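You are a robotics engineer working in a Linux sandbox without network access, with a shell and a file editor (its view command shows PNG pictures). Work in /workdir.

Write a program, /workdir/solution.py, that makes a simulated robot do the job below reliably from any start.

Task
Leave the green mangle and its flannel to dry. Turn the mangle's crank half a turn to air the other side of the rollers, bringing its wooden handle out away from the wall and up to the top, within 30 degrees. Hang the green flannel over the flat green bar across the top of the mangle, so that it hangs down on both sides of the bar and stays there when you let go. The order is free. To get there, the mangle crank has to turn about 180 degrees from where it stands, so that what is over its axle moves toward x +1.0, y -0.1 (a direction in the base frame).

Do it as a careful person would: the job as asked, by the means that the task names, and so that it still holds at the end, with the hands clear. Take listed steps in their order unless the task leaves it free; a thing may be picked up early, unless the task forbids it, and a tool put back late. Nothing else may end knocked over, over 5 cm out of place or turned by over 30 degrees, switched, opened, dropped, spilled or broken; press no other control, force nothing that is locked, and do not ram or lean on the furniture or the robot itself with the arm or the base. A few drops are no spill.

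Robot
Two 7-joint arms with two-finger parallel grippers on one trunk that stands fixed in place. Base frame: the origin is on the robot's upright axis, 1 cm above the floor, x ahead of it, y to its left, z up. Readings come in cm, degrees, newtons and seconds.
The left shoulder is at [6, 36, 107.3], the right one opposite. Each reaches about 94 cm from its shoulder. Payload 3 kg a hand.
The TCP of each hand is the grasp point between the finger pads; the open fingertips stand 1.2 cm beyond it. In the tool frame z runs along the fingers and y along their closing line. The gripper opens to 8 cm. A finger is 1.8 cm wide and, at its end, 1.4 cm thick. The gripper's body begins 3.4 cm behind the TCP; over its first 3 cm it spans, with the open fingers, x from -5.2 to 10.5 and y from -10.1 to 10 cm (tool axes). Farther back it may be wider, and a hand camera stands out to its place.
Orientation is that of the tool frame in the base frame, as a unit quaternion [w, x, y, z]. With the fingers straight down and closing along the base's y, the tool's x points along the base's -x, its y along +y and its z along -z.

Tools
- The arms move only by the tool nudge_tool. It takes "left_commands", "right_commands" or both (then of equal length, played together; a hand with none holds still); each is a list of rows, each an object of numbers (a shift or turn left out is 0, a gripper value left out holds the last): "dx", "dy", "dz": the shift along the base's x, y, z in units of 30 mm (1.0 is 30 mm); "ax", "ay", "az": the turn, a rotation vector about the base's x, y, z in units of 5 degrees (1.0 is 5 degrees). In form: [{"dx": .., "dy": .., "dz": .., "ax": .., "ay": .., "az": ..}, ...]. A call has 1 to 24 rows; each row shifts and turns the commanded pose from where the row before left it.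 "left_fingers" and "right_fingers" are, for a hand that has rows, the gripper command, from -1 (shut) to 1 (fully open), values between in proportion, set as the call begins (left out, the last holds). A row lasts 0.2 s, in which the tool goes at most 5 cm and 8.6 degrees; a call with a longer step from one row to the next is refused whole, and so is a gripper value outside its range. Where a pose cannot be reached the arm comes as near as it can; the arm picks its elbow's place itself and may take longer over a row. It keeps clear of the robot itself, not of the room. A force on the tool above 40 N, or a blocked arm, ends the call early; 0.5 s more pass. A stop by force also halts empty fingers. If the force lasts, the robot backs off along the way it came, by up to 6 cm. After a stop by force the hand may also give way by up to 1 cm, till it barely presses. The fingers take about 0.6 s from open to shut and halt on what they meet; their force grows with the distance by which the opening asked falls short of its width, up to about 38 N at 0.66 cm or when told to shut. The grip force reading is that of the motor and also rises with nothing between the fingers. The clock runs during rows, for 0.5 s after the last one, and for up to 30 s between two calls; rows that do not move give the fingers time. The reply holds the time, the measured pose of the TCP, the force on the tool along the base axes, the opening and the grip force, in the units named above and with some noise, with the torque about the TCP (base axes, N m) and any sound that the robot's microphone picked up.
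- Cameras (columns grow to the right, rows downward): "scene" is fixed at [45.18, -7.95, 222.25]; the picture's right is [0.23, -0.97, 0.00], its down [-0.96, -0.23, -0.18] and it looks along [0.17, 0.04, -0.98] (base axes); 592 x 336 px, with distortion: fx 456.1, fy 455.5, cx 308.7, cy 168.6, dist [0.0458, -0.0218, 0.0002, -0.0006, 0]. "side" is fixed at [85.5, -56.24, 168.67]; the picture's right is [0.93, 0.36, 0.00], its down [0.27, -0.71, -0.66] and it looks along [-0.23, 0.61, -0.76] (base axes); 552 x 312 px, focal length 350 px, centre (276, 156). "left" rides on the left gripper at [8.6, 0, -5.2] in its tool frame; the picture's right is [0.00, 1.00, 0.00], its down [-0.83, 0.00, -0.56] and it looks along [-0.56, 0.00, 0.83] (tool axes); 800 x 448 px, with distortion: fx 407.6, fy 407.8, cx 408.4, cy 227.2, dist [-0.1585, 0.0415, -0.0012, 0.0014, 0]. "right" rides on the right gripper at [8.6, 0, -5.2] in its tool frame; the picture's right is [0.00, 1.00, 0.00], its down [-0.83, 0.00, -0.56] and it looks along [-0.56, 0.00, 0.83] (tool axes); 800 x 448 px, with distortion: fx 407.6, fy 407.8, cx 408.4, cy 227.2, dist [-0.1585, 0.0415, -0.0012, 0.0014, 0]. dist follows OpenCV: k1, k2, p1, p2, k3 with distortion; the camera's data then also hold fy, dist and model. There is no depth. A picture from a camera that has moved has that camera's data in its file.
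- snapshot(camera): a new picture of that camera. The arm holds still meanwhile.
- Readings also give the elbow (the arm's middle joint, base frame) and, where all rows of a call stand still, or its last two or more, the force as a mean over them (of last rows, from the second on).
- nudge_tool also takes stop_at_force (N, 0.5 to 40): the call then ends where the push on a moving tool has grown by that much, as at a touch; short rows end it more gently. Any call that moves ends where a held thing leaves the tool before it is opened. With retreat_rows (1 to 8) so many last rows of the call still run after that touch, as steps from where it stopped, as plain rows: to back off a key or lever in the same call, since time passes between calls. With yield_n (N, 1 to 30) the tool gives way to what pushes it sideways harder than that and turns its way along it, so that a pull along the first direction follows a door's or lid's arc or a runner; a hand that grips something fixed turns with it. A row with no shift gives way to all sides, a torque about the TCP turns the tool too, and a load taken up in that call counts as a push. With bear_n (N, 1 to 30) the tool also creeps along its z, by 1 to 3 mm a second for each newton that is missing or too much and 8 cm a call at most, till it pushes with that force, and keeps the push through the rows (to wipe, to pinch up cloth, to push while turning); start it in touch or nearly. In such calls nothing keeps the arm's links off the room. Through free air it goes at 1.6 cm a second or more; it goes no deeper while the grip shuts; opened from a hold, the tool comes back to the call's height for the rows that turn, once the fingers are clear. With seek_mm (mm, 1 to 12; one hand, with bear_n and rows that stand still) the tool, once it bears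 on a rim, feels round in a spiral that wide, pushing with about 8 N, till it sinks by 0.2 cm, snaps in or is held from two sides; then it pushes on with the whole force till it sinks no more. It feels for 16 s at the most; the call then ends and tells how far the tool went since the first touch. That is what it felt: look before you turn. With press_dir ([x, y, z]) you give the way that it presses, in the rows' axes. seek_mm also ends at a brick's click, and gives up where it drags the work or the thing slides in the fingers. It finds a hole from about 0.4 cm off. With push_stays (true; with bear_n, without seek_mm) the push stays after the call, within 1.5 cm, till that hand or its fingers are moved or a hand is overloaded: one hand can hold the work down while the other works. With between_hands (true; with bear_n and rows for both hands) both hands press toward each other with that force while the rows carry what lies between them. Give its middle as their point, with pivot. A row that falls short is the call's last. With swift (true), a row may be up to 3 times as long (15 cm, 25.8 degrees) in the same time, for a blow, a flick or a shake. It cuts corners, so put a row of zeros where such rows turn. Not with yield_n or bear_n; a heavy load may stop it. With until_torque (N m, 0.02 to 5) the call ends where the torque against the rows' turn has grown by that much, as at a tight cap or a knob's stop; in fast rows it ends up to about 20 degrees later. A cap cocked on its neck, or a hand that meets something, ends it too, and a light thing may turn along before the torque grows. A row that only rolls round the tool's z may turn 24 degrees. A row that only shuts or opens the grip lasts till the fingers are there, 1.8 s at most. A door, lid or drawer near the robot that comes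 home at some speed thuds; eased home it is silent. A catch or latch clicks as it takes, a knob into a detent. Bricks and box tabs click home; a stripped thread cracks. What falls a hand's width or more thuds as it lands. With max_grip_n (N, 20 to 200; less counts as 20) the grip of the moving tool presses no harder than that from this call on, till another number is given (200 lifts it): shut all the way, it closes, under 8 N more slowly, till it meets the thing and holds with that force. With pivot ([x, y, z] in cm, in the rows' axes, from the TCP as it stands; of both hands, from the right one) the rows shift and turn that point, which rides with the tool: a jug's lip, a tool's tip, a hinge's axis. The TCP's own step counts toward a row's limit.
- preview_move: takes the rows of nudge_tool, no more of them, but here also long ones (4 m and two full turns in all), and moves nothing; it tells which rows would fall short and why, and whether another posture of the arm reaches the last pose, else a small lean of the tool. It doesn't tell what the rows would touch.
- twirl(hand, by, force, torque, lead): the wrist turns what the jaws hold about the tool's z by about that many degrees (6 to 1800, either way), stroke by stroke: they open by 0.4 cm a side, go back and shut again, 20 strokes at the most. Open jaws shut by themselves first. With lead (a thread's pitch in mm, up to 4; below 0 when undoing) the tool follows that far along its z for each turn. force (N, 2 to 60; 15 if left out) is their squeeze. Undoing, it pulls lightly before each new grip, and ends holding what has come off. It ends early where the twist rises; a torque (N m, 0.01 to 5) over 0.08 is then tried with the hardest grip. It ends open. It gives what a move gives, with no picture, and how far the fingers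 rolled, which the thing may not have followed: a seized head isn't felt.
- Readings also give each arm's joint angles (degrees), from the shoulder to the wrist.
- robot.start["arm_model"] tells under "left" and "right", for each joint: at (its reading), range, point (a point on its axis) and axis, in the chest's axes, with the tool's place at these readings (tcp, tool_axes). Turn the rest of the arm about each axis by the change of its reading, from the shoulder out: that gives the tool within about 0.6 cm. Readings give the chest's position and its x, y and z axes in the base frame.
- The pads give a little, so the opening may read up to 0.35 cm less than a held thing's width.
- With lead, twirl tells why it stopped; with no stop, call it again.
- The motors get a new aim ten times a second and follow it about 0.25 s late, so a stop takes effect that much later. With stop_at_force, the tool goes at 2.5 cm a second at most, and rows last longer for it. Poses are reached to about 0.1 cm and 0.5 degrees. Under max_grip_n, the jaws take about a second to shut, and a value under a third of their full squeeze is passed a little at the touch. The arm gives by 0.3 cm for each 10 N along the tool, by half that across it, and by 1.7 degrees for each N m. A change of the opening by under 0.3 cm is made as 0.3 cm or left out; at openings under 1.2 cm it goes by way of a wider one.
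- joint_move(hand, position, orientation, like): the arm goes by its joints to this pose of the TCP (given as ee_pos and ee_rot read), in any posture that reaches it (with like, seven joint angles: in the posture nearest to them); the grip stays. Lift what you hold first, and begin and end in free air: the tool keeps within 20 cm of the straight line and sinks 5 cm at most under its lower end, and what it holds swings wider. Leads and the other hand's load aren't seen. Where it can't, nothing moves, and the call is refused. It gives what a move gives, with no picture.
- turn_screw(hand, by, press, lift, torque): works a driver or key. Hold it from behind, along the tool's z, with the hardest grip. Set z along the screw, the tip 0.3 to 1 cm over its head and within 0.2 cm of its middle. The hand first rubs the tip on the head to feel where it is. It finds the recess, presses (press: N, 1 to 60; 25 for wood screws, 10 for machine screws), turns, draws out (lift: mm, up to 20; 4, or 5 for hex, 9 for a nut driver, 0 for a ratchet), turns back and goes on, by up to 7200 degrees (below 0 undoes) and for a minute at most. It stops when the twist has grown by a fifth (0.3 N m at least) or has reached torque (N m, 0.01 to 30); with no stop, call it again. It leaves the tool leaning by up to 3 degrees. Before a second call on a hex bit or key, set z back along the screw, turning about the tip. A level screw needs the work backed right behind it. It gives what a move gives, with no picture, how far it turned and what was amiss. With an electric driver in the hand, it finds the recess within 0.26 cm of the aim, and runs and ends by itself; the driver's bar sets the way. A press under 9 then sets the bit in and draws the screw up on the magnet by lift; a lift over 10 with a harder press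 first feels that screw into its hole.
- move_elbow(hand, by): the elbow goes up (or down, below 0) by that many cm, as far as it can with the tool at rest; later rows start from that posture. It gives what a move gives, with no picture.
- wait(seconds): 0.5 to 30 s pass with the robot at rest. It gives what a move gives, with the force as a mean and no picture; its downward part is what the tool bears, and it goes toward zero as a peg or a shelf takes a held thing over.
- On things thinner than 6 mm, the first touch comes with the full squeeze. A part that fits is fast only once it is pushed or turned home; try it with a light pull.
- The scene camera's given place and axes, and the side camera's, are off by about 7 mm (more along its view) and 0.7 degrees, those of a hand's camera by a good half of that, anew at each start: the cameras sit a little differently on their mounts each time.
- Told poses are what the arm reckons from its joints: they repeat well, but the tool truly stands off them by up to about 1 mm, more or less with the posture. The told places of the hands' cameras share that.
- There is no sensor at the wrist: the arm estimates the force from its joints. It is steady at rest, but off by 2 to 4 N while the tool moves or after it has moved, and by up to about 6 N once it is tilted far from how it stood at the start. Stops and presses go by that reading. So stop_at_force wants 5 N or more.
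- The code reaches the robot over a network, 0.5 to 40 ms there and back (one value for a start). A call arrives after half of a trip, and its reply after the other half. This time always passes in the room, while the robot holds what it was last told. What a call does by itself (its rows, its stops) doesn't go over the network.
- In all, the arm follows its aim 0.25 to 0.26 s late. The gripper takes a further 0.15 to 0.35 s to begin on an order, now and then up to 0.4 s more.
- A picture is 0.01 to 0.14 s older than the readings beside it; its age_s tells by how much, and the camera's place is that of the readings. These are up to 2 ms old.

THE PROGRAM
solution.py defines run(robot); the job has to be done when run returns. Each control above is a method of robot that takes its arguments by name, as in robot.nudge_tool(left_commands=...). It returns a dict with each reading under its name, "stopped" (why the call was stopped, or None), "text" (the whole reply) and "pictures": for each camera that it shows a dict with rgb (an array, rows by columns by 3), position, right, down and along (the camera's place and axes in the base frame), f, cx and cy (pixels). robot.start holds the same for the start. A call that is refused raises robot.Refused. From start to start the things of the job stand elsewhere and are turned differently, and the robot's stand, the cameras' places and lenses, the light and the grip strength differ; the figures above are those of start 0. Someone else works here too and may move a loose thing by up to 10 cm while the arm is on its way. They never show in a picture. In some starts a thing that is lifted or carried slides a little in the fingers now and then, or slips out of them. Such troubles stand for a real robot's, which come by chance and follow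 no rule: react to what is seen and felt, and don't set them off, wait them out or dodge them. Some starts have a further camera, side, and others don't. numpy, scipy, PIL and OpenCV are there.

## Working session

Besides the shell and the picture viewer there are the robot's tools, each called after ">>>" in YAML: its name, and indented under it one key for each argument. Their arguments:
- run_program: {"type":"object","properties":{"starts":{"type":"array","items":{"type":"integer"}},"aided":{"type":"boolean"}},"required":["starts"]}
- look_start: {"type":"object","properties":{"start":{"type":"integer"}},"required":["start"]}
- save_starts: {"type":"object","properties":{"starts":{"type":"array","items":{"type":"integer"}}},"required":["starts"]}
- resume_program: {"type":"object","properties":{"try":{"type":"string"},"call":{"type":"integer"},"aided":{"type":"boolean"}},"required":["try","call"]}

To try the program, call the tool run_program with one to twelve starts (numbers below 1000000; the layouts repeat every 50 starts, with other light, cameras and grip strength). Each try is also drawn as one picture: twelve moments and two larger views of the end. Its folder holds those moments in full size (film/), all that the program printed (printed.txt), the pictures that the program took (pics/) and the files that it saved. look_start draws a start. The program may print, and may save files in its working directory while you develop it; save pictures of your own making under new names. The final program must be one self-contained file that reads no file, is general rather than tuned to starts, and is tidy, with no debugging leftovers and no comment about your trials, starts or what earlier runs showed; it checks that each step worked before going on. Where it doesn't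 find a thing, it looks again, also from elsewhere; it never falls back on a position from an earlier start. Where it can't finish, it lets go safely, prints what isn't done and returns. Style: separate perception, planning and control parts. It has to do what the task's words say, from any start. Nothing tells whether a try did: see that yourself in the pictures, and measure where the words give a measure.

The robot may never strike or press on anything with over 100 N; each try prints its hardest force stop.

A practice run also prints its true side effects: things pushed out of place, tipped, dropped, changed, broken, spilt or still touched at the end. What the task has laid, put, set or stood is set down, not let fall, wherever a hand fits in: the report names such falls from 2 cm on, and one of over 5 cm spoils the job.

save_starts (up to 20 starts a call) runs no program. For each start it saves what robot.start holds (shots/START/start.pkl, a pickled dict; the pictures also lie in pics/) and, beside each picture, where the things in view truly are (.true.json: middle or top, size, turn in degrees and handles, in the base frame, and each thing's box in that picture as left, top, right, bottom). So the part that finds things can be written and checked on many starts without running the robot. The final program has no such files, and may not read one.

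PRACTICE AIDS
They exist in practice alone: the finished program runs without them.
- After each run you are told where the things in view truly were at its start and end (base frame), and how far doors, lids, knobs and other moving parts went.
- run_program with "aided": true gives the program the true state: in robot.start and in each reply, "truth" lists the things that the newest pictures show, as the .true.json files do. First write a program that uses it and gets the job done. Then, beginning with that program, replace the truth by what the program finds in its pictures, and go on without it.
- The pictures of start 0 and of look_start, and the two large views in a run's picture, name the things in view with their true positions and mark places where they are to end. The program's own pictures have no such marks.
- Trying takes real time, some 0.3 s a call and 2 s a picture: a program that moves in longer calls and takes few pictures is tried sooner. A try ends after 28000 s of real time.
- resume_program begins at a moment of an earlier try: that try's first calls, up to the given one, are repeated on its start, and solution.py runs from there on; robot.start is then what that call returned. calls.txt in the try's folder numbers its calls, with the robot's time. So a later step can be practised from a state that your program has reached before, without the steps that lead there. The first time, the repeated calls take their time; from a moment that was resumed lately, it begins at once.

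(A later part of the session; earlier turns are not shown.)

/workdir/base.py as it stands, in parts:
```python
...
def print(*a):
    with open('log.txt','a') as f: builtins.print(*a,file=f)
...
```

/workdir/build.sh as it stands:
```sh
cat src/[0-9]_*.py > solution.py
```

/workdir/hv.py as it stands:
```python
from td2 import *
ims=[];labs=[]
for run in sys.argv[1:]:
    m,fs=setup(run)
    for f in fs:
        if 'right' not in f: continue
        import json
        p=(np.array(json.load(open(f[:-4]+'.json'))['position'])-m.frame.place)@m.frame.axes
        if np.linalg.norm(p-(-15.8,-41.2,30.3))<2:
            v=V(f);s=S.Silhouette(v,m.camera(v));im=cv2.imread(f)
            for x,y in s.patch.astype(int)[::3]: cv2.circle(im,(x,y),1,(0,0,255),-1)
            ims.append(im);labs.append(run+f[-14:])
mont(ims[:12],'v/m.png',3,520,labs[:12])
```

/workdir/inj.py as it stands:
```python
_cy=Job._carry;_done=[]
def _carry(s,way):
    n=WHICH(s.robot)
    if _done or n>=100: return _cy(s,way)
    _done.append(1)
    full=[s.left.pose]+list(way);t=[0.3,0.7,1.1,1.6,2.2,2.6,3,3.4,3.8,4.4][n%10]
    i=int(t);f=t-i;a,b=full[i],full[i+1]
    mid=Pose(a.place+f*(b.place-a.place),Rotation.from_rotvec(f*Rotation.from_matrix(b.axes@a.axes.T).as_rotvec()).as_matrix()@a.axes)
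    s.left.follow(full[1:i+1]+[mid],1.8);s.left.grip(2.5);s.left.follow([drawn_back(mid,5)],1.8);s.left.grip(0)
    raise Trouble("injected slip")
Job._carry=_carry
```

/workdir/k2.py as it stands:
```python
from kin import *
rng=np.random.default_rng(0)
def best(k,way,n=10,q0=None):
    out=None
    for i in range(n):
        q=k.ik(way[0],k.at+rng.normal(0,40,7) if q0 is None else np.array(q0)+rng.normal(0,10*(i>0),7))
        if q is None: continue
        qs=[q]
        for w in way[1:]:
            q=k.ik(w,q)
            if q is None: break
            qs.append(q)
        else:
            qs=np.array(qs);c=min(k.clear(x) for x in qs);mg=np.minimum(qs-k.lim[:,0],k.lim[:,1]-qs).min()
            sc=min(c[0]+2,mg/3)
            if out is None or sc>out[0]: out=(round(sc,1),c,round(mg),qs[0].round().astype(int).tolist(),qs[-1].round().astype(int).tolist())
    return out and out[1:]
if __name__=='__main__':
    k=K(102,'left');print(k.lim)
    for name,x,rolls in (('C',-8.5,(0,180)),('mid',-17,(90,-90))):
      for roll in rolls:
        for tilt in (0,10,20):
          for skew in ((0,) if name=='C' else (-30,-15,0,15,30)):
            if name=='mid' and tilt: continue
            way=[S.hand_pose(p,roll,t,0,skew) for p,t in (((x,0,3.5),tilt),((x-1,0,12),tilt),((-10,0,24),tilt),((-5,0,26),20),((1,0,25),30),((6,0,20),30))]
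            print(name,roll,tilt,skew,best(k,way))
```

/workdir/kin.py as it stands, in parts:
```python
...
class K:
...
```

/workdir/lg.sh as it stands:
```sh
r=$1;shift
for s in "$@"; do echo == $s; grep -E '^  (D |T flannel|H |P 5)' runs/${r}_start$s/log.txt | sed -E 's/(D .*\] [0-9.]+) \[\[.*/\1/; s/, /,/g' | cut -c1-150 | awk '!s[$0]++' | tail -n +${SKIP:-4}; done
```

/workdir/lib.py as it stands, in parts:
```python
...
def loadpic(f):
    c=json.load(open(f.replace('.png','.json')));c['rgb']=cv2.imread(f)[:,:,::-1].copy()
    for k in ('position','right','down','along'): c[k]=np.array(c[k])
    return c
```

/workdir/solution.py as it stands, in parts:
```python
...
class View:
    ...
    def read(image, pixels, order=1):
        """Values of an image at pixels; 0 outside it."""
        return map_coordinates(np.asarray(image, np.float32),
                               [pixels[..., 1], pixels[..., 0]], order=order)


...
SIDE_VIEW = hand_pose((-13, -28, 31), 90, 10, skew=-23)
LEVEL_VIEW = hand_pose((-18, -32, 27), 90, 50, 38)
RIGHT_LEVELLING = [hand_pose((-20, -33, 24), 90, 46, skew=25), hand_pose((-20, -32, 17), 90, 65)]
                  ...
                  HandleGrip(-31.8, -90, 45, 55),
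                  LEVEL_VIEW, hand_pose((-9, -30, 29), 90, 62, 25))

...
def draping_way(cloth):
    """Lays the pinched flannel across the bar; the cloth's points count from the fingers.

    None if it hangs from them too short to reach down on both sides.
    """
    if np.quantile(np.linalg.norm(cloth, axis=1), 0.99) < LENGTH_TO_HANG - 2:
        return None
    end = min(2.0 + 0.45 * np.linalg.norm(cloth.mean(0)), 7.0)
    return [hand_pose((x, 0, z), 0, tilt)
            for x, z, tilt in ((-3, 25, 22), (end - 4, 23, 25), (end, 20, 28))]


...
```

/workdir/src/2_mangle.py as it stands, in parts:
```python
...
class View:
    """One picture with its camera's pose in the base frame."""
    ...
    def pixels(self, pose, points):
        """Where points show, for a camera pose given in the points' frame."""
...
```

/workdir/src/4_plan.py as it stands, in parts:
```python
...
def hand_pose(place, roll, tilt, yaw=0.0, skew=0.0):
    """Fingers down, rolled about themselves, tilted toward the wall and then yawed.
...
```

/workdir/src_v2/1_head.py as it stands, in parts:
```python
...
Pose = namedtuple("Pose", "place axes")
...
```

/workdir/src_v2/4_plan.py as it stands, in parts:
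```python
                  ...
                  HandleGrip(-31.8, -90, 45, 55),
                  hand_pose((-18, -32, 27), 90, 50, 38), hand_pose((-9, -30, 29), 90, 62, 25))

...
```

View /workdir/v/m.png

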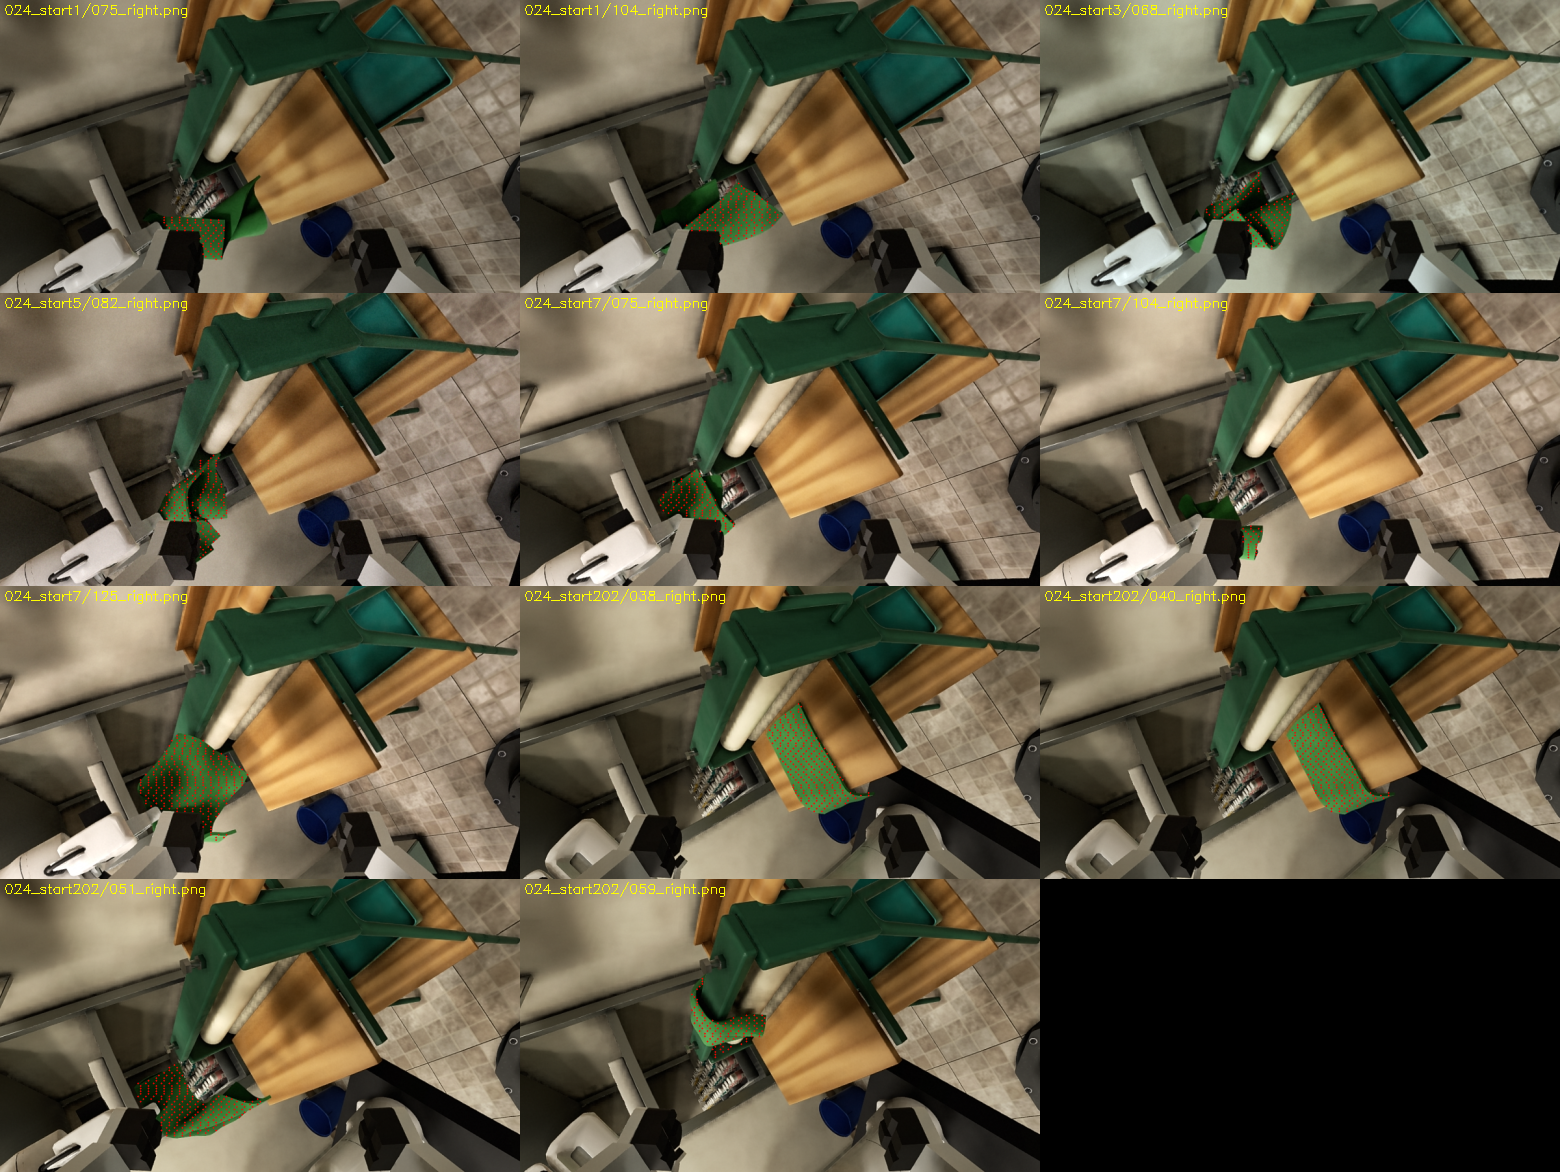

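```bash
cd /workdir && grep -h "^N right" runs/024_start202/log.txt | cut -c1-160 | head -8; grep -h "^N right" runs/024_start3/log.txt | cut -c1-160 | tail -6; cat > k5.py <<'E'
from k2 import *
import json
pic=loadpic('runs/024_start3/pics/068_right.png');v=S.View('right',pic)
def cam(p):
    return S.Pose(p.place+p.axes@[8.6,0,-5.2],p.axes@np.array([[0,1,0],[-.83,0,-.56],[-.56,0,.83]]).T)
for place,tilt,yaw,skew in [((-18,-32,27),50,38,0),((-20,-32,27),55,55,0),((-26,-32,27),55,42,0),((-24,-32,28),50,38,-10),((-22,-32,28),50,38,-15),((-22,-32,30),50,45,-10),((-28,-30,30),50,38,0)]:
    p=S.hand_pose(place,90,tilt,yaw,skew)
    print(place,tilt,yaw,skew,cam(p).place,v.pixels(cam(p),np.array([[-12,0,28],[-22,0,24],[-3,0,22],[-12,0,6.]])).round().tolist())
    for n,q0 in ((102,None),(352,None),(29,None),(12,None)):
        print('   ',n,best(K(n,'right'),[p],5,q0)) 
E
python k5.py | cut -c1-170
```

```text
N right t 55.8 p [-18.01 -32.12  26.97] F [ 1.5 -1.5  0.1] w 8.0 q [26, 29, 38, 89, 23, 27, -144] 
N right t 73.8 p [-17.98 -32.16  26.92] F [ 1.5 -1.4  0.1] w 8.0 q [25, 29, 38, 89, 23, 27, -144] 
N right t 74.6 p [-17.98 -32.16  26.92] F [ 1.2 -1.2  0.1] w 8.0 q [25, 29, 38, 89, 23, 27, -144] 
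N right t 91.0 p [ -9.03 -30.17  28.93] F [ 0.1 -0.6  0.3] w 8.0 q [41, 44, 27, 67, 16, 14, -129] 
N right t 92.4 p [-18.01 -32.08  26.96] F [ 1.4 -2.2  0. ] w 8.0 q [25, 29, 38, 89, 23, 27, -144] 
N right t 54.0 p [-13.03 -27.88  30.91] F [-0.  -0.6 -1.7] w 5.57 q [22, -7, -7, 113, 22, 60, -86] 
N right t 54.8 p [-13.03 -27.93  30.92] F [-0.2 -0.9 -1.6] w 5.57 q [22, -8, -7, 113, 22, 60, -86] 
N right t 93.2 p [-18.02 -31.96  26.88] F [ 0.1 -2.6 -1.7] w 5.57 q [39, -27, -18, 148, 36, 12, -142] 
N right t 95.2 p [-13.   -27.93  30.91] F [-1.3 -0.8 -0.8] w 5.57 q [21, -8, -6, 113, 22, 60, -85] 
N right t 112.1 p [  3.45 -31.93  28.84] F [-1.5 -2.1 -2.2] w 5.57 q [14, 15, -12, 99, 82, 57, -194] 
N right t 114.6 p [-13.06 -27.97  30.79] F [ 1.5 -1.5 -1.5] w 5.57 q [21, -8, -6, 113, 22, 60, -85] 
(-18, -32, 27) 50 38 0 [-15.8 -41.2  30.3] [[232.0, 355.0], [321.0, 428.0], [249.0, 248.0], [412.0, 262.0]]
    102 ((26.3, 'bar16'), 45, [80, 28, -32, 85, 66, 42, -164], [80, 28, -32, 85, 66, 42, -164])
    352 ((26.3, 'bar16'), 0, [7, 99, 118, 84, -100, 67, -94], [7, 99, 118, 84, -100, 67, -94])
    29 ((20.8, 'self8'), 35, [-7, -19, 21, 139, 63, 20, -158], [-7, -19, 21, 139, 63, 20, -158])
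    12 ((14.8, 'self11'), 20, [57, -40, -44, 154, -40, 11, -79], [57, -40, -44, 154, -40, 11, -79])
(-20, -32, 27) 55 55 0 [-15.4 -40.4  30. ] [[209.0, 229.0], [286.0, 313.0], [240.0, 123.0], [404.0, 168.0]]
    102 ((25.5, 'bar19'), 39, [21, 29, 39, 88, 40, 41, -170], [21, 29, 39, 88, 40, 41, -170])
    352 None
    29 ((20.3, 'self8'), 33, [-93, 66, 108, 140, -64, 28, -87], [-93, 66, 108, 140, -64, 28, -87])
    12 ((14.1, 'self10'), 23, [-52, -61, 48, 151, 97, 79, -182], [-52, -61, 48, 151, 97, 79, -182])
(-26, -32, 27) 55 42 0 [-23.4 -41.2  30. ] [[214.0, 247.0], [291.0, 325.0], [241.0, 152.0], [400.0, 184.0]]
    102 None
    352 None
    29 ((13.8, 'self11'), 21, [66, -49, -57, 153, -64, 13, -66], [66, -49, -57, 153, -64, 13, -66])
    12 ((7.2, 'self10'), 7, [29, -49, 1, 167, 48, 11, -143], [29, -49, 1, 167, 48, 11, -143])
(-24, -32, 28) 50 38 -10 [-20.4 -41.1  30.3] [[213.0, 243.0], [301.0, 312.0], [228.0, 141.0], [392.0, 157.0]]
    102 ((28.1, 'self9'), 47, [40, 16, 16, 97, 51, 43, -162], [40, 16, 16, 97, 51, 43, -162])
    352 ((28.1, 'self9'), 44, [53, 16, 0, 96, 56, 45, -165], [53, 16, 0, 96, 56, 45, -165])
    29 ((18.0, 'self10'), 29, [-12, -31, 22, 145, 69, 38, -162], [-12, -31, 22, 145, 69, 38, -162])
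    12 ((11.5, 'self7'), 12, [39, -47, -18, 162, 23, 18, -127], [39, -47, -18, 162, 23, 18, -127])
(-22, -32, 28) 50 38 -15 [-17.7 -40.9  29.8] [[222.0, 235.0], [312.0, 302.0], [232.0, 129.0], [401.0, 141.0]]
    102 None
    352 ((26.9, 'bar19'), 45, [53, 21, -2, 88, 57, 53, -164], [53, 21, -2, 88, 57, 53, -164])
    29 ((19.7, 'self8'), 32, [25, -25, -13, 142, 53, 31, -156], [25, -25, -13, 142, 53, 31, -156])
    12 ((13.7, 'self11'), 19, [72, -63, -56, 155, -45, 26, -84], [72, -63, -56, 155, -45, 26, -84])
(-22, -32, 30) 50 45 -10 [-17.3 -40.6  32.3] [[223.0, 213.0], [309.0, 285.0], [238.0, 108.0], [402.0, 132.0]]
    102 None
    352 ((27.7, 'bar19'), 27, [-4, 72, 97, 86, -47, 52, -114], [-4, 72, 97, 86, -47, 52, -114])
    29 ((20.5, 'self8'), 34, [84, -64, -64, 140, -51, 35, -86], [84, -64, -64, 140, -51, 35, -86])
    12 ((15.3, 'self11'), 21, [75, -66, -55, 153, -46, 33, -86], [75, -66, -55, 153, -46, 33, -86])
(-28, -30, 30) 50 38 0 [-25.8 -39.2  33.3] [[216.0, 244.0], [301.0, 318.0], [237.0, 151.0], [395.0, 175.0]]
    102 ((26.8, 'self9'), 1, [163, -55, -87, 109, -56, 32, -90], [163, -55, -87, 109, -56, 32, -90])
    352 ((26.9, 'self9'), 0, [164, -60, -85, 108, -62, 35, -87], [164, -60, -85, 108, -62, 35, -87])
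    29 ((15.7, 'self11'), 26, [81, -66, -54, 148, -76, 43, -52], [81, -66, -54, 148, -76, 43, -52])
    12 ((9.5, 'self11'), 13, [61, -62, -36, 161, -56, 31, -59], [61, -62, -36, 161, -56, 31, -59])
```

```bash
cd /workdir && cat > ed.py <<'E'
def sub(f,a,b):
    f='src/'+[x for x in __import__('os').listdir('src') if x.startswith(str(f))][0]
    s=open(f).read();assert s.count(a)==1,(f,a,s.count(a));open(f,'w').write(s.replace(a,b))
E
python - <<'E'
from ed import *
sub(4,'LEVEL_VIEW = hand_pose((-18, -32, 27), 90, 50, 38)','HELD_VIEW = hand_pose((-20, -32, 28), 90, 50, 38, -17)')
sub(4,'LEVEL_VIEW, hand_pose((-9','hand_pose((-18, -32, 27), 90, 50, 38), hand_pose((-9')
sub(6,'LEVEL_VIEW','HELD_VIEW')
sub(4,'end = min(2.0 + 0.45 * np.linalg.norm(cloth.mean(0)), 7.0)','end = min(0.65 * np.linalg.norm(cloth.mean(0)), 7.0)')
sub(4,'LENGTH_TO_HANG - 2','LENGTH_TO_HANG - 1')
E
sh build.sh; cat dbg.py which.py inj.py >> solution.py; python -c "import solution"
```

```text
(no output)
```

>>> run_program:
  starts: [3,5,7,9,252]
  aided: true

```text
start 3: the program ran to its end; ended at 115 s after 66 calls; force stops 0; side effects: none; picture: runs/025_start3/film.png
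truly, at the start (base frame, cm): mangle crank middle [72.6, 9.6, 88.5], turned to 0.0 degrees (shut 0.0, open 360.0); green flannel middle [56.9, 12.0, 92.1], its own corners [[47.7, 4.5, 88.3], [67.0, 3.8, 92.5], [67.7, 18.8, 92.5], [47.3, 19.4, 89.8]], 100% lying open; cotton pads pack middle [65.0, 57.3, 124.1], turned -89.0 degrees; cotton pads pack middle [70.6, 57.4, 124.1], turned -90.0 degrees; mangle top roller middle [72.6, 11.9, 95.8], turned to 0.0 degrees (shut 0.0, open 360.0); cotton pads pack middle [76.1, 57.3, 124.1], turned -91.0 degrees
truly, at the end (base frame, cm): mangle crank middle [72.6, 9.6, 90.3], turned to 178.7 degrees (shut 0.0, open 360.0); green flannel middle [84.2, 12.3, 89.5], its own corners [[75.9, 11.9, 88.5], [81.9, 2.8, 88.9], [95.5, 8.8, 88.9], [82.1, 12.2, 88.9]], 75% lying open; mangle top roller middle [72.6, 11.9, 95.8], turned to 178.7 degrees (shut 0.0, open 360.0); cotton pads pack middle [65.0, 57.3, 124.1], turned -89.0 degrees
truly, parts that move: mangle crank turns from 0 (shut) to 360 (open) degrees: 0 at the start, 0 to 178.7 on the way, 178.7 at the end; mangle top roller turns from 0 (shut) to 360 (open) degrees: 0 at the start, 0 to 178.7 on the way, 178.7 at the end; spin dryer lid turns from 0 (shut) to 100 (open) degrees: -0 at the start, -0 to -0 on the way, -0 at the end; spin dryer switch turns from 0 (shut) to 20 (open) degrees: -0 at the start, -0 to -0 on the way, -0 at the end
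The crank's handle is at the top.
Looking again: injected slip
The flannel is not hung over the bar: it is to be seen neither on the board nor on the bar.

start 5: the program ran to its end; ended at 200 s after 101 calls; force stops 0; side effects: none; picture: runs/025_start5/film.png
truly, at the start (base frame, cm): mangle crank middle [78.7, 11.9, 89.0], turned to 0.0 degrees (shut 0.0, open 360.0); green flannel middle [62.9, 13.1, 92.5], its own corners [[54.3, 5.0, 88.8], [73.6, 5.8, 92.9], [73.2, 20.8, 92.9], [52.7, 19.8, 90.2]], 100% lying open
truly, at the end (base frame, cm): mangle crank middle [78.7, 11.9, 90.7], turned to 178.4 degrees (shut 0.0, open 360.0); green flannel middle [78.3, 15.4, 104.2], its own corners [[81.9, 20.1, 97.7], [73.4, 20.6, 100.6], [68.7, 15.8, 102.4], [84.7, 7.6, 103.5]], 45% lying open; mangle top roller middle [78.6, 14.2, 96.2], turned to 178.4 degrees (shut 0.0, open 360.0); cotton pads pack middle [67.5, 58.9, 124.5], turned -84.0 degrees
truly, parts that move: mangle crank turns from 0 (shut) to 360 (open) degrees: 0 at the start, 0 to 178.4 on the way, 178.4 at the end; mangle top roller turns from 0 (shut) to 360 (open) degrees: 0 at the start, 0 to 178.4 on the way, 178.4 at the end; spin dryer lid turns from 0 (shut) to 100 (open) degrees: -0 at the start, -0 to -0 on the way, -0 at the end; spin dryer switch turns from 0 (shut) to 20 (open) degrees: -0 at the start, -0 to -0 on the way, -0 at the end; mini lotion bottle flip top turns from 0 (shut) to 150 (open) degrees: -0 at the start, -0 to -0 on the way, -0 at the end; mini lotion bottle flip top turns from 0 (shut) to 150 (open) degrees: -0 at the start, -0 to -0 on the way, -0 at the end; mini lotion bottle flip top turns from 0 (shut) to 150 (open)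 degrees: -0 at the start, -0 to -0 on the way, -0 at the end; mini lotion bottle flip top turns from 0 (shut) to 150 (open) degrees: -0 at the start, -0 to -0 on the way, -0 at the end
The crank's handle is at the top.
Looking again: injected slip
Looking again: the flannel is bunched up and has to be laid out first
Looking again: stopped in row 4 (left hand): the held thing left the tool; the commanded pose is now the measured one
The flannel is hung over the bar.

start 7: the program ran to its end; ended at 281 s after 146 calls; force stops 0; side effects: none; picture: runs/025_start7/film.png
truly, at the start (base frame, cm): mangle crank middle [72.1, 5.3, 87.4], turned to 0.0 degrees (shut 0.0, open 360.0); green flannel middle [56.6, 8.5, 90.9], its own corners [[47.0, 1.7, 87.2], [66.2, -0.2, 91.4], [67.8, 14.8, 91.4], [47.4, 16.5, 88.7]], 100% lying open; mangle top roller middle [72.2, 7.5, 94.7], turned to 0.0 degrees (shut 0.0, open 360.0)
truly, at the end (base frame, cm): mangle crank middle [72.1, 5.3, 89.2], turned to 178.7 degrees (shut 0.0, open 360.0); green flannel middle [71.6, 6.0, 102.3], its own corners [[67.8, 4.9, 96.4], [75.2, 4.1, 98.9], [77.7, 1.5, 99.7], [66.0, 2.1, 97.8]], 41% lying open; mangle top roller middle [72.2, 7.5, 94.7], turned to 178.7 degrees (shut 0.0, open 360.0); cotton pads pack middle [67.3, 53.3, 123.0], turned -92.0 degrees
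truly, parts that move: mangle crank turns from 0 (shut) to 360 (open) degrees: 0 at the start, 0 to 178.7 on the way, 178.7 at the end; mangle top roller turns from 0 (shut) to 360 (open) degrees: 0 at the start, 0 to 178.7 on the way, 178.7 at the end; spin dryer lid turns from 0 (shut) to 100 (open) degrees: -0 at the start, -0 to -0 on the way, -0 at the end; spin dryer switch turns from 0 (shut) to 20 (open) degrees: -0 at the start, -0 to -0 on the way, -0 at the end; mini lotion bottle flip top turns from 0 (shut) to 150 (open) degrees: -0 at the start, -0 to -0 on the way, -0 at the end; mini lotion bottle flip top turns from 0 (shut) to 150 (open) degrees: -0 at the start, -0 to -0 on the way, -0 at the end; mini lotion bottle flip top turns from 0 (shut) to 150 (open) degrees: -0 at the start, -0 to -0 on the way, -0 at the end; mini lotion bottle flip top turns from 0 (shut) to 150 (open) degrees: -0 at the start, -0 to -0 on the way, -0 at the end
The crank's handle is at the top.
Looking again: injected slip
Looking again: the flannel is bunched up and has to be laid out first
The flannel is hung over the bar.

start 9: the program ran to its end; ended at 173 s after 92 calls; force stops 0; side effects: none; picture: runs/025_start9/film.png
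truly, at the start (base frame, cm): mangle crank middle [73.4, 18.8, 88.3], turned to 0.0 degrees (shut 0.0, open 360.0); green flannel middle [57.5, 20.0, 91.8], its own corners [[48.9, 11.9, 88.1], [68.2, 12.7, 92.3], [67.8, 27.7, 92.3], [47.3, 26.7, 89.6]], 100% lying open; cotton pads pack middle [62.1, 65.8, 123.9], turned -84.0 degrees; cotton pads pack middle [67.7, 66.3, 123.9], turned -86.0 degrees; cotton pads pack middle [73.3, 66.7, 123.9], turned -87.0 degrees; cotton pads crate middle [70.1, 71.0, 122.4], turned -85.0 degrees; cotton pads pack middle [61.4, 74.7, 123.9], turned -86.0 degrees; cotton pads pack middle [78.9, 67.2, 123.9], turned -86.0 degrees; mangle top roller middle [73.2, 21.1, 95.6], turned to 0.0 degrees (shut 0.0, open 360.0)
truly, at the end (base frame, cm): mangle crank middle [73.4, 18.8, 90.1], turned to 180.2 degrees (shut 0.0, open 360.0); green flannel middle [72.6, 21.5, 102.6], its own corners [[79.2, 14.0, 100.2], [69.4, 13.9, 96.8], [67.7, 28.5, 97.1], [77.1, 28.6, 99.7]], 49% lying open; mangle top roller middle [73.2, 21.1, 95.6], turned to 180.2 degrees (shut 0.0, open 360.0); cotton pads pack middle [62.1, 65.8, 123.9], turned -84.0 degrees
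truly, parts that move: mangle crank turns from 0 (shut) to 360 (open) degrees: 0 at the start, 0 to 180.2 on the way, 180.2 at the end; mangle top roller turns from 0 (shut) to 360 (open) degrees: 0 at the start, 0 to 180.2 on the way, 180.2 at the end; spin dryer lid turns from 0 (shut) to 100 (open) degrees: -0 at the start, -0 to -0 on the way, -0 at the end; spin dryer switch turns from 0 (shut) to 20 (open) degrees: -0 at the start, -0 to -0 on the way, -0 at the end; mini lotion bottle flip top turns from 0 (shut) to 150 (open) degrees: -0 at the start, -0 to -0 on the way, -0 at the end; mini lotion bottle flip top turns from 0 (shut) to 150 (open) degrees: -0 at the start, -0 to -0 on the way, -0 at the end; mini lotion bottle flip top turns from 0 (shut) to 150 (open) degrees: -0 at the start, -0 to -0 on the way, -0 at the end
The crank's handle is at the top.
Looking again: injected slip
The flannel is hung over the bar.

start 252: the program ran to its end; ended at 115 s after 65 calls; force stops 0; side effects: none; picture: runs/025_start252/film.png
truly, at the start (base frame, cm): mangle crank middle [35.5, 63.7, 87.8], turned to 0.0 degrees (shut 0.0, open 360.0); green flannel middle [23.9, 52.9, 91.3], its own corners [[23.9, 41.1, 87.6], [36.5, 55.8, 91.8], [25.2, 65.7, 91.8], [12.0, 50.1, 89.1]], 100% lying open; mangle top roller middle [33.7, 65.1, 95.1], turned to 0.0 degrees (shut 0.0, open 360.0)
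truly, at the end (base frame, cm): mangle crank middle [35.5, 63.7, 89.6], turned to 179.6 degrees (shut 0.0, open 360.0); green flannel middle [33.4, 65.5, 102.9], its own corners [[32.9, 58.5, 97.5], [35.7, 66.8, 99.4], [33.9, 72.4, 97.4], [25.2, 64.8, 99.1]], 49% lying open; mangle top roller middle [33.7, 65.1, 95.1], turned to 179.6 degrees (shut 0.0, open 360.0); cotton pads pack middle [-6.5, 87.5, 123.4], turned -37.0 degrees
truly, parts that move: mangle crank turns from 0 (shut) to 360 (open) degrees: 0 at the start, -0.2 to 179.6 on the way, 179.6 at the end; mangle top roller turns from 0 (shut) to 360 (open) degrees: 0 at the start, -0.2 to 179.6 on the way, 179.6 at the end; spin dryer lid turns from 0 (shut) to 100 (open) degrees: -0 at the start, -0 to -0 on the way, -0 at the end; spin dryer switch turns from 0 (shut) to 20 (open) degrees: -0 at the start, -0 to -0 on the way, -0 at the end; mini lotion bottle flip top turns from 0 (shut) to 150 (open) degrees: -0 at the start, -0 to -0 on the way, -0 at the end; mini lotion bottle flip top turns from 0 (shut) to 150 (open) degrees: -0 at the start, -0 to -0 on the way, -0 at the end; mini lotion bottle flip top turns from 0 (shut) to 150 (open) degrees: -0 at the start, -0 to -0 on the way, -0 at the end
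The crank's handle is at the top.
The flannel is hung over the bar.
```

```bash
cd /workdir && sh lg.sh 025 3 5 7 9 | grep -v "D bar 2"; SKIP=2 sh lg.sh 025 252| grep -v "D bar 2"; grep "^N left" runs/025_start3/log.txt | tail -7 | cut -c1-120; python hv.py 025_start3 025_start5 025_start7
```

```text
== 3
  T flannel [-13.5  -0.5   3.7] [[-17.8,-6.4,3.7],[-7.0,-7.8,3.1],[-5.8,7.2,3.1],[-21.6,-0.9,3.1]] top 6.7
  D board 2 [-12.5   0.3  87.1  15.4  13.2  70.   70. ] 0.026
  P 5 [-14.5  -4.4   2.8] -90 mid [-12.9   0.9   3.8]
  T flannel [-12.7   1.1  19.3] [[-9.4,-0.5,26.8],[-5.3,-2.3,13.7],[-14.5,5.2,7.7],[-12.2,-3.9,22.2]] top 28.0
  H reach 17.9 centroid [  0.4   0.  -10.1] 10.1 [ 6.55  0.   20.  ]
  T flannel [11.6  0.3  0.1] [[3.3,-0.0,-0.9],[9.2,-9.2,-0.5],[22.9,-3.3,-0.5],[9.5,0.2,-0.5]] top 2.0
== 5
  T flannel [-7.7 -0.3  4.4] [[-12.1,-7.1,3.1],[-10.2,-6.6,3.1],[-6.3,6.2,3.1],[-14.1,3.7,3.1]] top 6.7
  D board 2 [-7.3  0.1 -0.4 11.3 14.1 70.  70. ] 0.068
  P 5 [-14.5    4.75   2.8 ] 90 mid [-7.7  0.1  3.8]
  T flannel [-12.9  -0.2  21.8] [[-19.1,-1.1,20.2],[-11.9,-2.6,13.4],[-6.8,-0.9,15.6],[-19.5,1.5,21.1]] top 27.8
  H reach 14.3 centroid [-0.7  0.  -6.3] 6.3 None
  T flannel [-16.7   5.8   4.3] [[-15.2,-0.5,3.7],[-16.2,-1.2,3.1],[-13.7,6.5,3.1],[-20.2,0.8,4.7]] top 6.6
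  D board 2 [-17.3   6.5 -55.9  12.5   9.2 104.8  70. ] 0.056
  P 5 [-13.82   6.42   2.8 ] 15 mid [-17.1   6.1   3.8]
  T flannel [-15.3  -0.2  19.5] [[-8.8,-2.0,26.4],[-14.0,1.9,8.6],[-23.1,-0.7,11.4],[-12.0,0.3,22.2]] top 28.1
  H reach 19.5 centroid [-3.9  0.  -9.5] 10.3 [ 6.66  0.   20.  ]
  T flannel [-0.2  1.2 14.4] [[3.8,5.6,7.9],[-4.7,6.8,10.8],[-9.7,2.4,12.6],[5.6,-7.1,13.7]] top 18.4
  D bar 4 [ 1.3  1.6  0.6 19.8 10.5 45.1 81.6] 0.119
== 7
  T flannel [-6.4  0.5  4.3] [[-2.3,-5.2,9.5],[-1.8,-6.1,3.7],[-2.7,6.7,1.8],[-4.5,8.5,3.9]] top 9.5
  D board 2 [-6.5  0.9 94.7 15.5 11.  70.  70. ] 0.019
  P 5 [-14.5    5.69   2.8 ] 90 mid [-6.7  0.5  3.8]
  T flannel [-12.1   0.2  21.7] [[-3.7,0.2,21.4],[-12.2,-2.9,13.0],[-19.2,-1.0,15.1],[-5.8,1.9,20.7]] top 28.1
  H reach 14.8 centroid [-0.2  0.  -6.3] 6.3 None
  T flannel [-15.5   7.3   4. ] [[-14.6,19.7,3.1],[-15.0,5.0,3.1],[-13.5,-4.7,4.5],[-19.9,9.6,3.1]] top 6.4
  D board 2 [-15.6   8.3  93.   20.6   8.2  70.   70. ] 0.1
  P 5 [-15.13  -0.66   2.8 ] -90 mid [-15.6   8.5   3.8]
  T flannel [-15.9   0.3  21.4] [[-19.4,3.6,10.2],[-12.8,-0.8,19.2],[-8.4,0.4,28.4],[-15.7,-3.0,16.0]] top 30.2
  H reach 17.1 centroid [-4.3  0.  -7. ] 8.2 [ 5.34  0.   20.  ]
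  T flannel [-8.7 -1.8  4.4] [[-4.9,5.5,3.1],[-6.2,-8.2,4.0],[-14.4,-11.7,3.1],[-4.7,-2.2,3.1]] top 7.6
  D board 2 [-8.9 -1.7 71.  19.6  7.3 70.  70. ] 0.045
  P 5 [-14.5   -7.96   2.8 ] -90 mid [-8.9 -1.7  3.8]
  T flannel [-15.3   0.3  19.2] [[-18.0,5.1,8.9],[-11.8,-0.5,16.7],[-8.4,-0.3,28.7],[-14.4,-4.2,12.8]] top 28.7
  H reach 17.6 centroid [-2.9  0.  -8.4] 8.9 [ 5.79  0.   20.  ]
  T flannel [-2.2 -1.7 13.7] [[-3.9,-1.9,3.1],[-0.5,-0.6,16.5],[7.4,2.4,17.3],[-3.4,-10.1,11.9]] top 18.7
  D bar 4 [-3.5 -1.7  5.6 18.4  9.3 77.6 -0. ] 0.189
  T flannel [-9.8 -2.   4.2] [[-6.2,-1.3,3.1],[-8.0,-9.0,4.2],[-19.4,-8.0,3.1],[-6.8,-5.5,3.1]] top 7.3
  D board 2 [-10.2  -2.2  45.1  16.6   8.7  70.   70. ] 0.081
  P 5 [-14.5   -5.64   2.8 ] -90 mid [-10.2  -2.3   3.8]
  T flannel [-15.2   0.3  19.8] [[-14.5,3.7,10.4],[-9.0,0.3,21.3],[-9.6,-2.1,21.5],[-17.4,-2.4,10.4]] top 28.3
  H reach 18.7 centroid [-3.   0.  -7.3] 7.9 [ 5.1  0.  20. ]
  T flannel [-1.1 -1.8 13.7] [[-3.8,-3.2,5.7],[5.4,-4.2,13.7],[6.5,-5.8,14.6],[-5.1,-6.2,6.9]] top 17.8
  D bar 4 [-2.7 -2.  -0.  20.5  9.5 80.9 32.5] 0.063
  T flannel [-0.5 -1.5 14. ] [[-4.3,-2.8,8.1],[3.2,-3.2,10.6],[5.8,-5.7,11.4],[-5.9,-5.7,9.5]] top 17.7
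  D bar 4 [-0.5 -1.7 -0.3 19.2  9.5 67.7 68.1] 0.044
== 9
  T flannel [-2.1  0.4 11.7] [[4.6,-7.3,16.2],[-5.2,-7.3,3.1],[-3.3,7.3,2.6],[4.1,7.6,16.2]] top 17.2
  D bar 4 [-2.7  0.6  0.4 16.8 15.3 80.3 48.6] 0.055
  T flannel [-2.1  0.4 11.9] [[4.8,-7.4,16.1],[-4.9,-7.2,3.1],[-3.9,7.1,3.1],[4.4,7.6,16.2]] top 17.0
  D bar 4 [-3.7  0.4 -0.8 18.5 15.5 86.4 38.2] 0.032
  T flannel [-0.8  0.4 12.9] [[6.2,-7.7,13.5],[-3.9,-6.9,5.4],[-4.3,7.7,5.7],[6.1,7.2,13.2]] top 16.9
  D bar 4 [-2.   0.5 -0.6 21.  15.4 93.  60.8] 0.069
  T flannel [-0.6  0.4 13.4] [[5.4,-7.6,11.0],[-4.4,-6.9,7.6],[-4.9,7.8,7.9],[4.5,7.2,10.5]] top 17.2
  D bar 4 [-0.2  0.9  0.3 21.  15.5 87.2 88.5] 0.035
== 252
  D board 2 [-16.1   0.1  -2.1  22.1  15.2  71.8  70. ] 0.0
  P 5 [-9.6   0.51  2.8 ] 0 mid [-15.3   0.9   3.8]
  T flannel [-14.5  -0.6  21.3] [[-19.2,-7.1,13.4],[-7.1,-1.5,21.0],[-7.3,-0.1,21.2],[-19.1,2.9,13.7]] top 28.3
  H reach 16.8 centroid [-1.5 -0.  -5.5] 5.7 [ 3.72  0.   20.  ]
  T flannel [-0.5  0.3 14.3] [[-4.5,-4.0,6.4],[3.3,-4.8,16.2],[7.4,3.3,11.7],[-4.1,7.0,8.1]] top 18.6
  D bar 4 [-2.9  1.1  0.1 21.  11.3 89.9 14.7] 0.132
  T flannel [ 0.1  0.5 14.2] [[-5.7,-3.5,8.8],[2.6,-0.5,10.7],[5.9,4.4,8.7],[-5.5,6.5,10.4]] top 17.8
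  D bar 4 [-0.8  1.3  0.1 19.9 11.6 79.  50.8] 0.107
N left t 88.0 p [-15.52  -4.35  12.58] F [-0.2 -3.5 -0.2] w 0.7 q [11, 10, 18, 114, -3, 57, -58] 
N left t 90.9 p [-12.11   0.03  27.79] F [-0.5 -2.  -0.3] w 0.61 q [12, 3, 13, 101, -3, 71, 26] 
N left t 98.0 p [ 6.53  0.02 19.77] F [-0.  -2.3  0.7] w 0.61 q [13, 27, 8, 87, -19, 41, 31] 
N left t 99.3 p [ 6.52  0.03 19.76] F [ 0.7 -2.7 -0.1] w 4.96 q [13, 27, 8, 87, -19, 41, 30] 
N left t 102.8 p [-15.12   2.05  30.83] F [-0.  -2.1  2.2] w 4.96 q [12, -7, 17, 111, -22, 67, -51] 
N left t 106.6 p [-12.08   0.01  25.8 ] F [ 0.9 -0.4  0.8] w 4.96 q [10, 1, 16, 108, -5, 62, 27] 
N left t 109.6 p [-15.09   2.03  30.82] F [-1.3 -2.1  2. ] w 4.96 q [12, -7, 17, 111, -23, 67, -51] 
```

```bash
cd /workdir && python - <<'E'
from ed import *
sub(4,'end = min(0.65 * np.linalg.norm(cloth.mean(0)), 7.0)','end = min(2.0 - 0.38 * cloth.mean(0) @ (X + Z), 6.6)')
sub(4,'''    None if it hangs from them too short to reach down on both sides.''','''    The farther its middle trails behind and below them, the farther they go.  None if it hangs
    from them too short to reach down on both sides.''')
E
sh build.sh; cat dbg.py which.py inj.py >> solution.py; python -c "import solution"
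```

```text
(no output)
```

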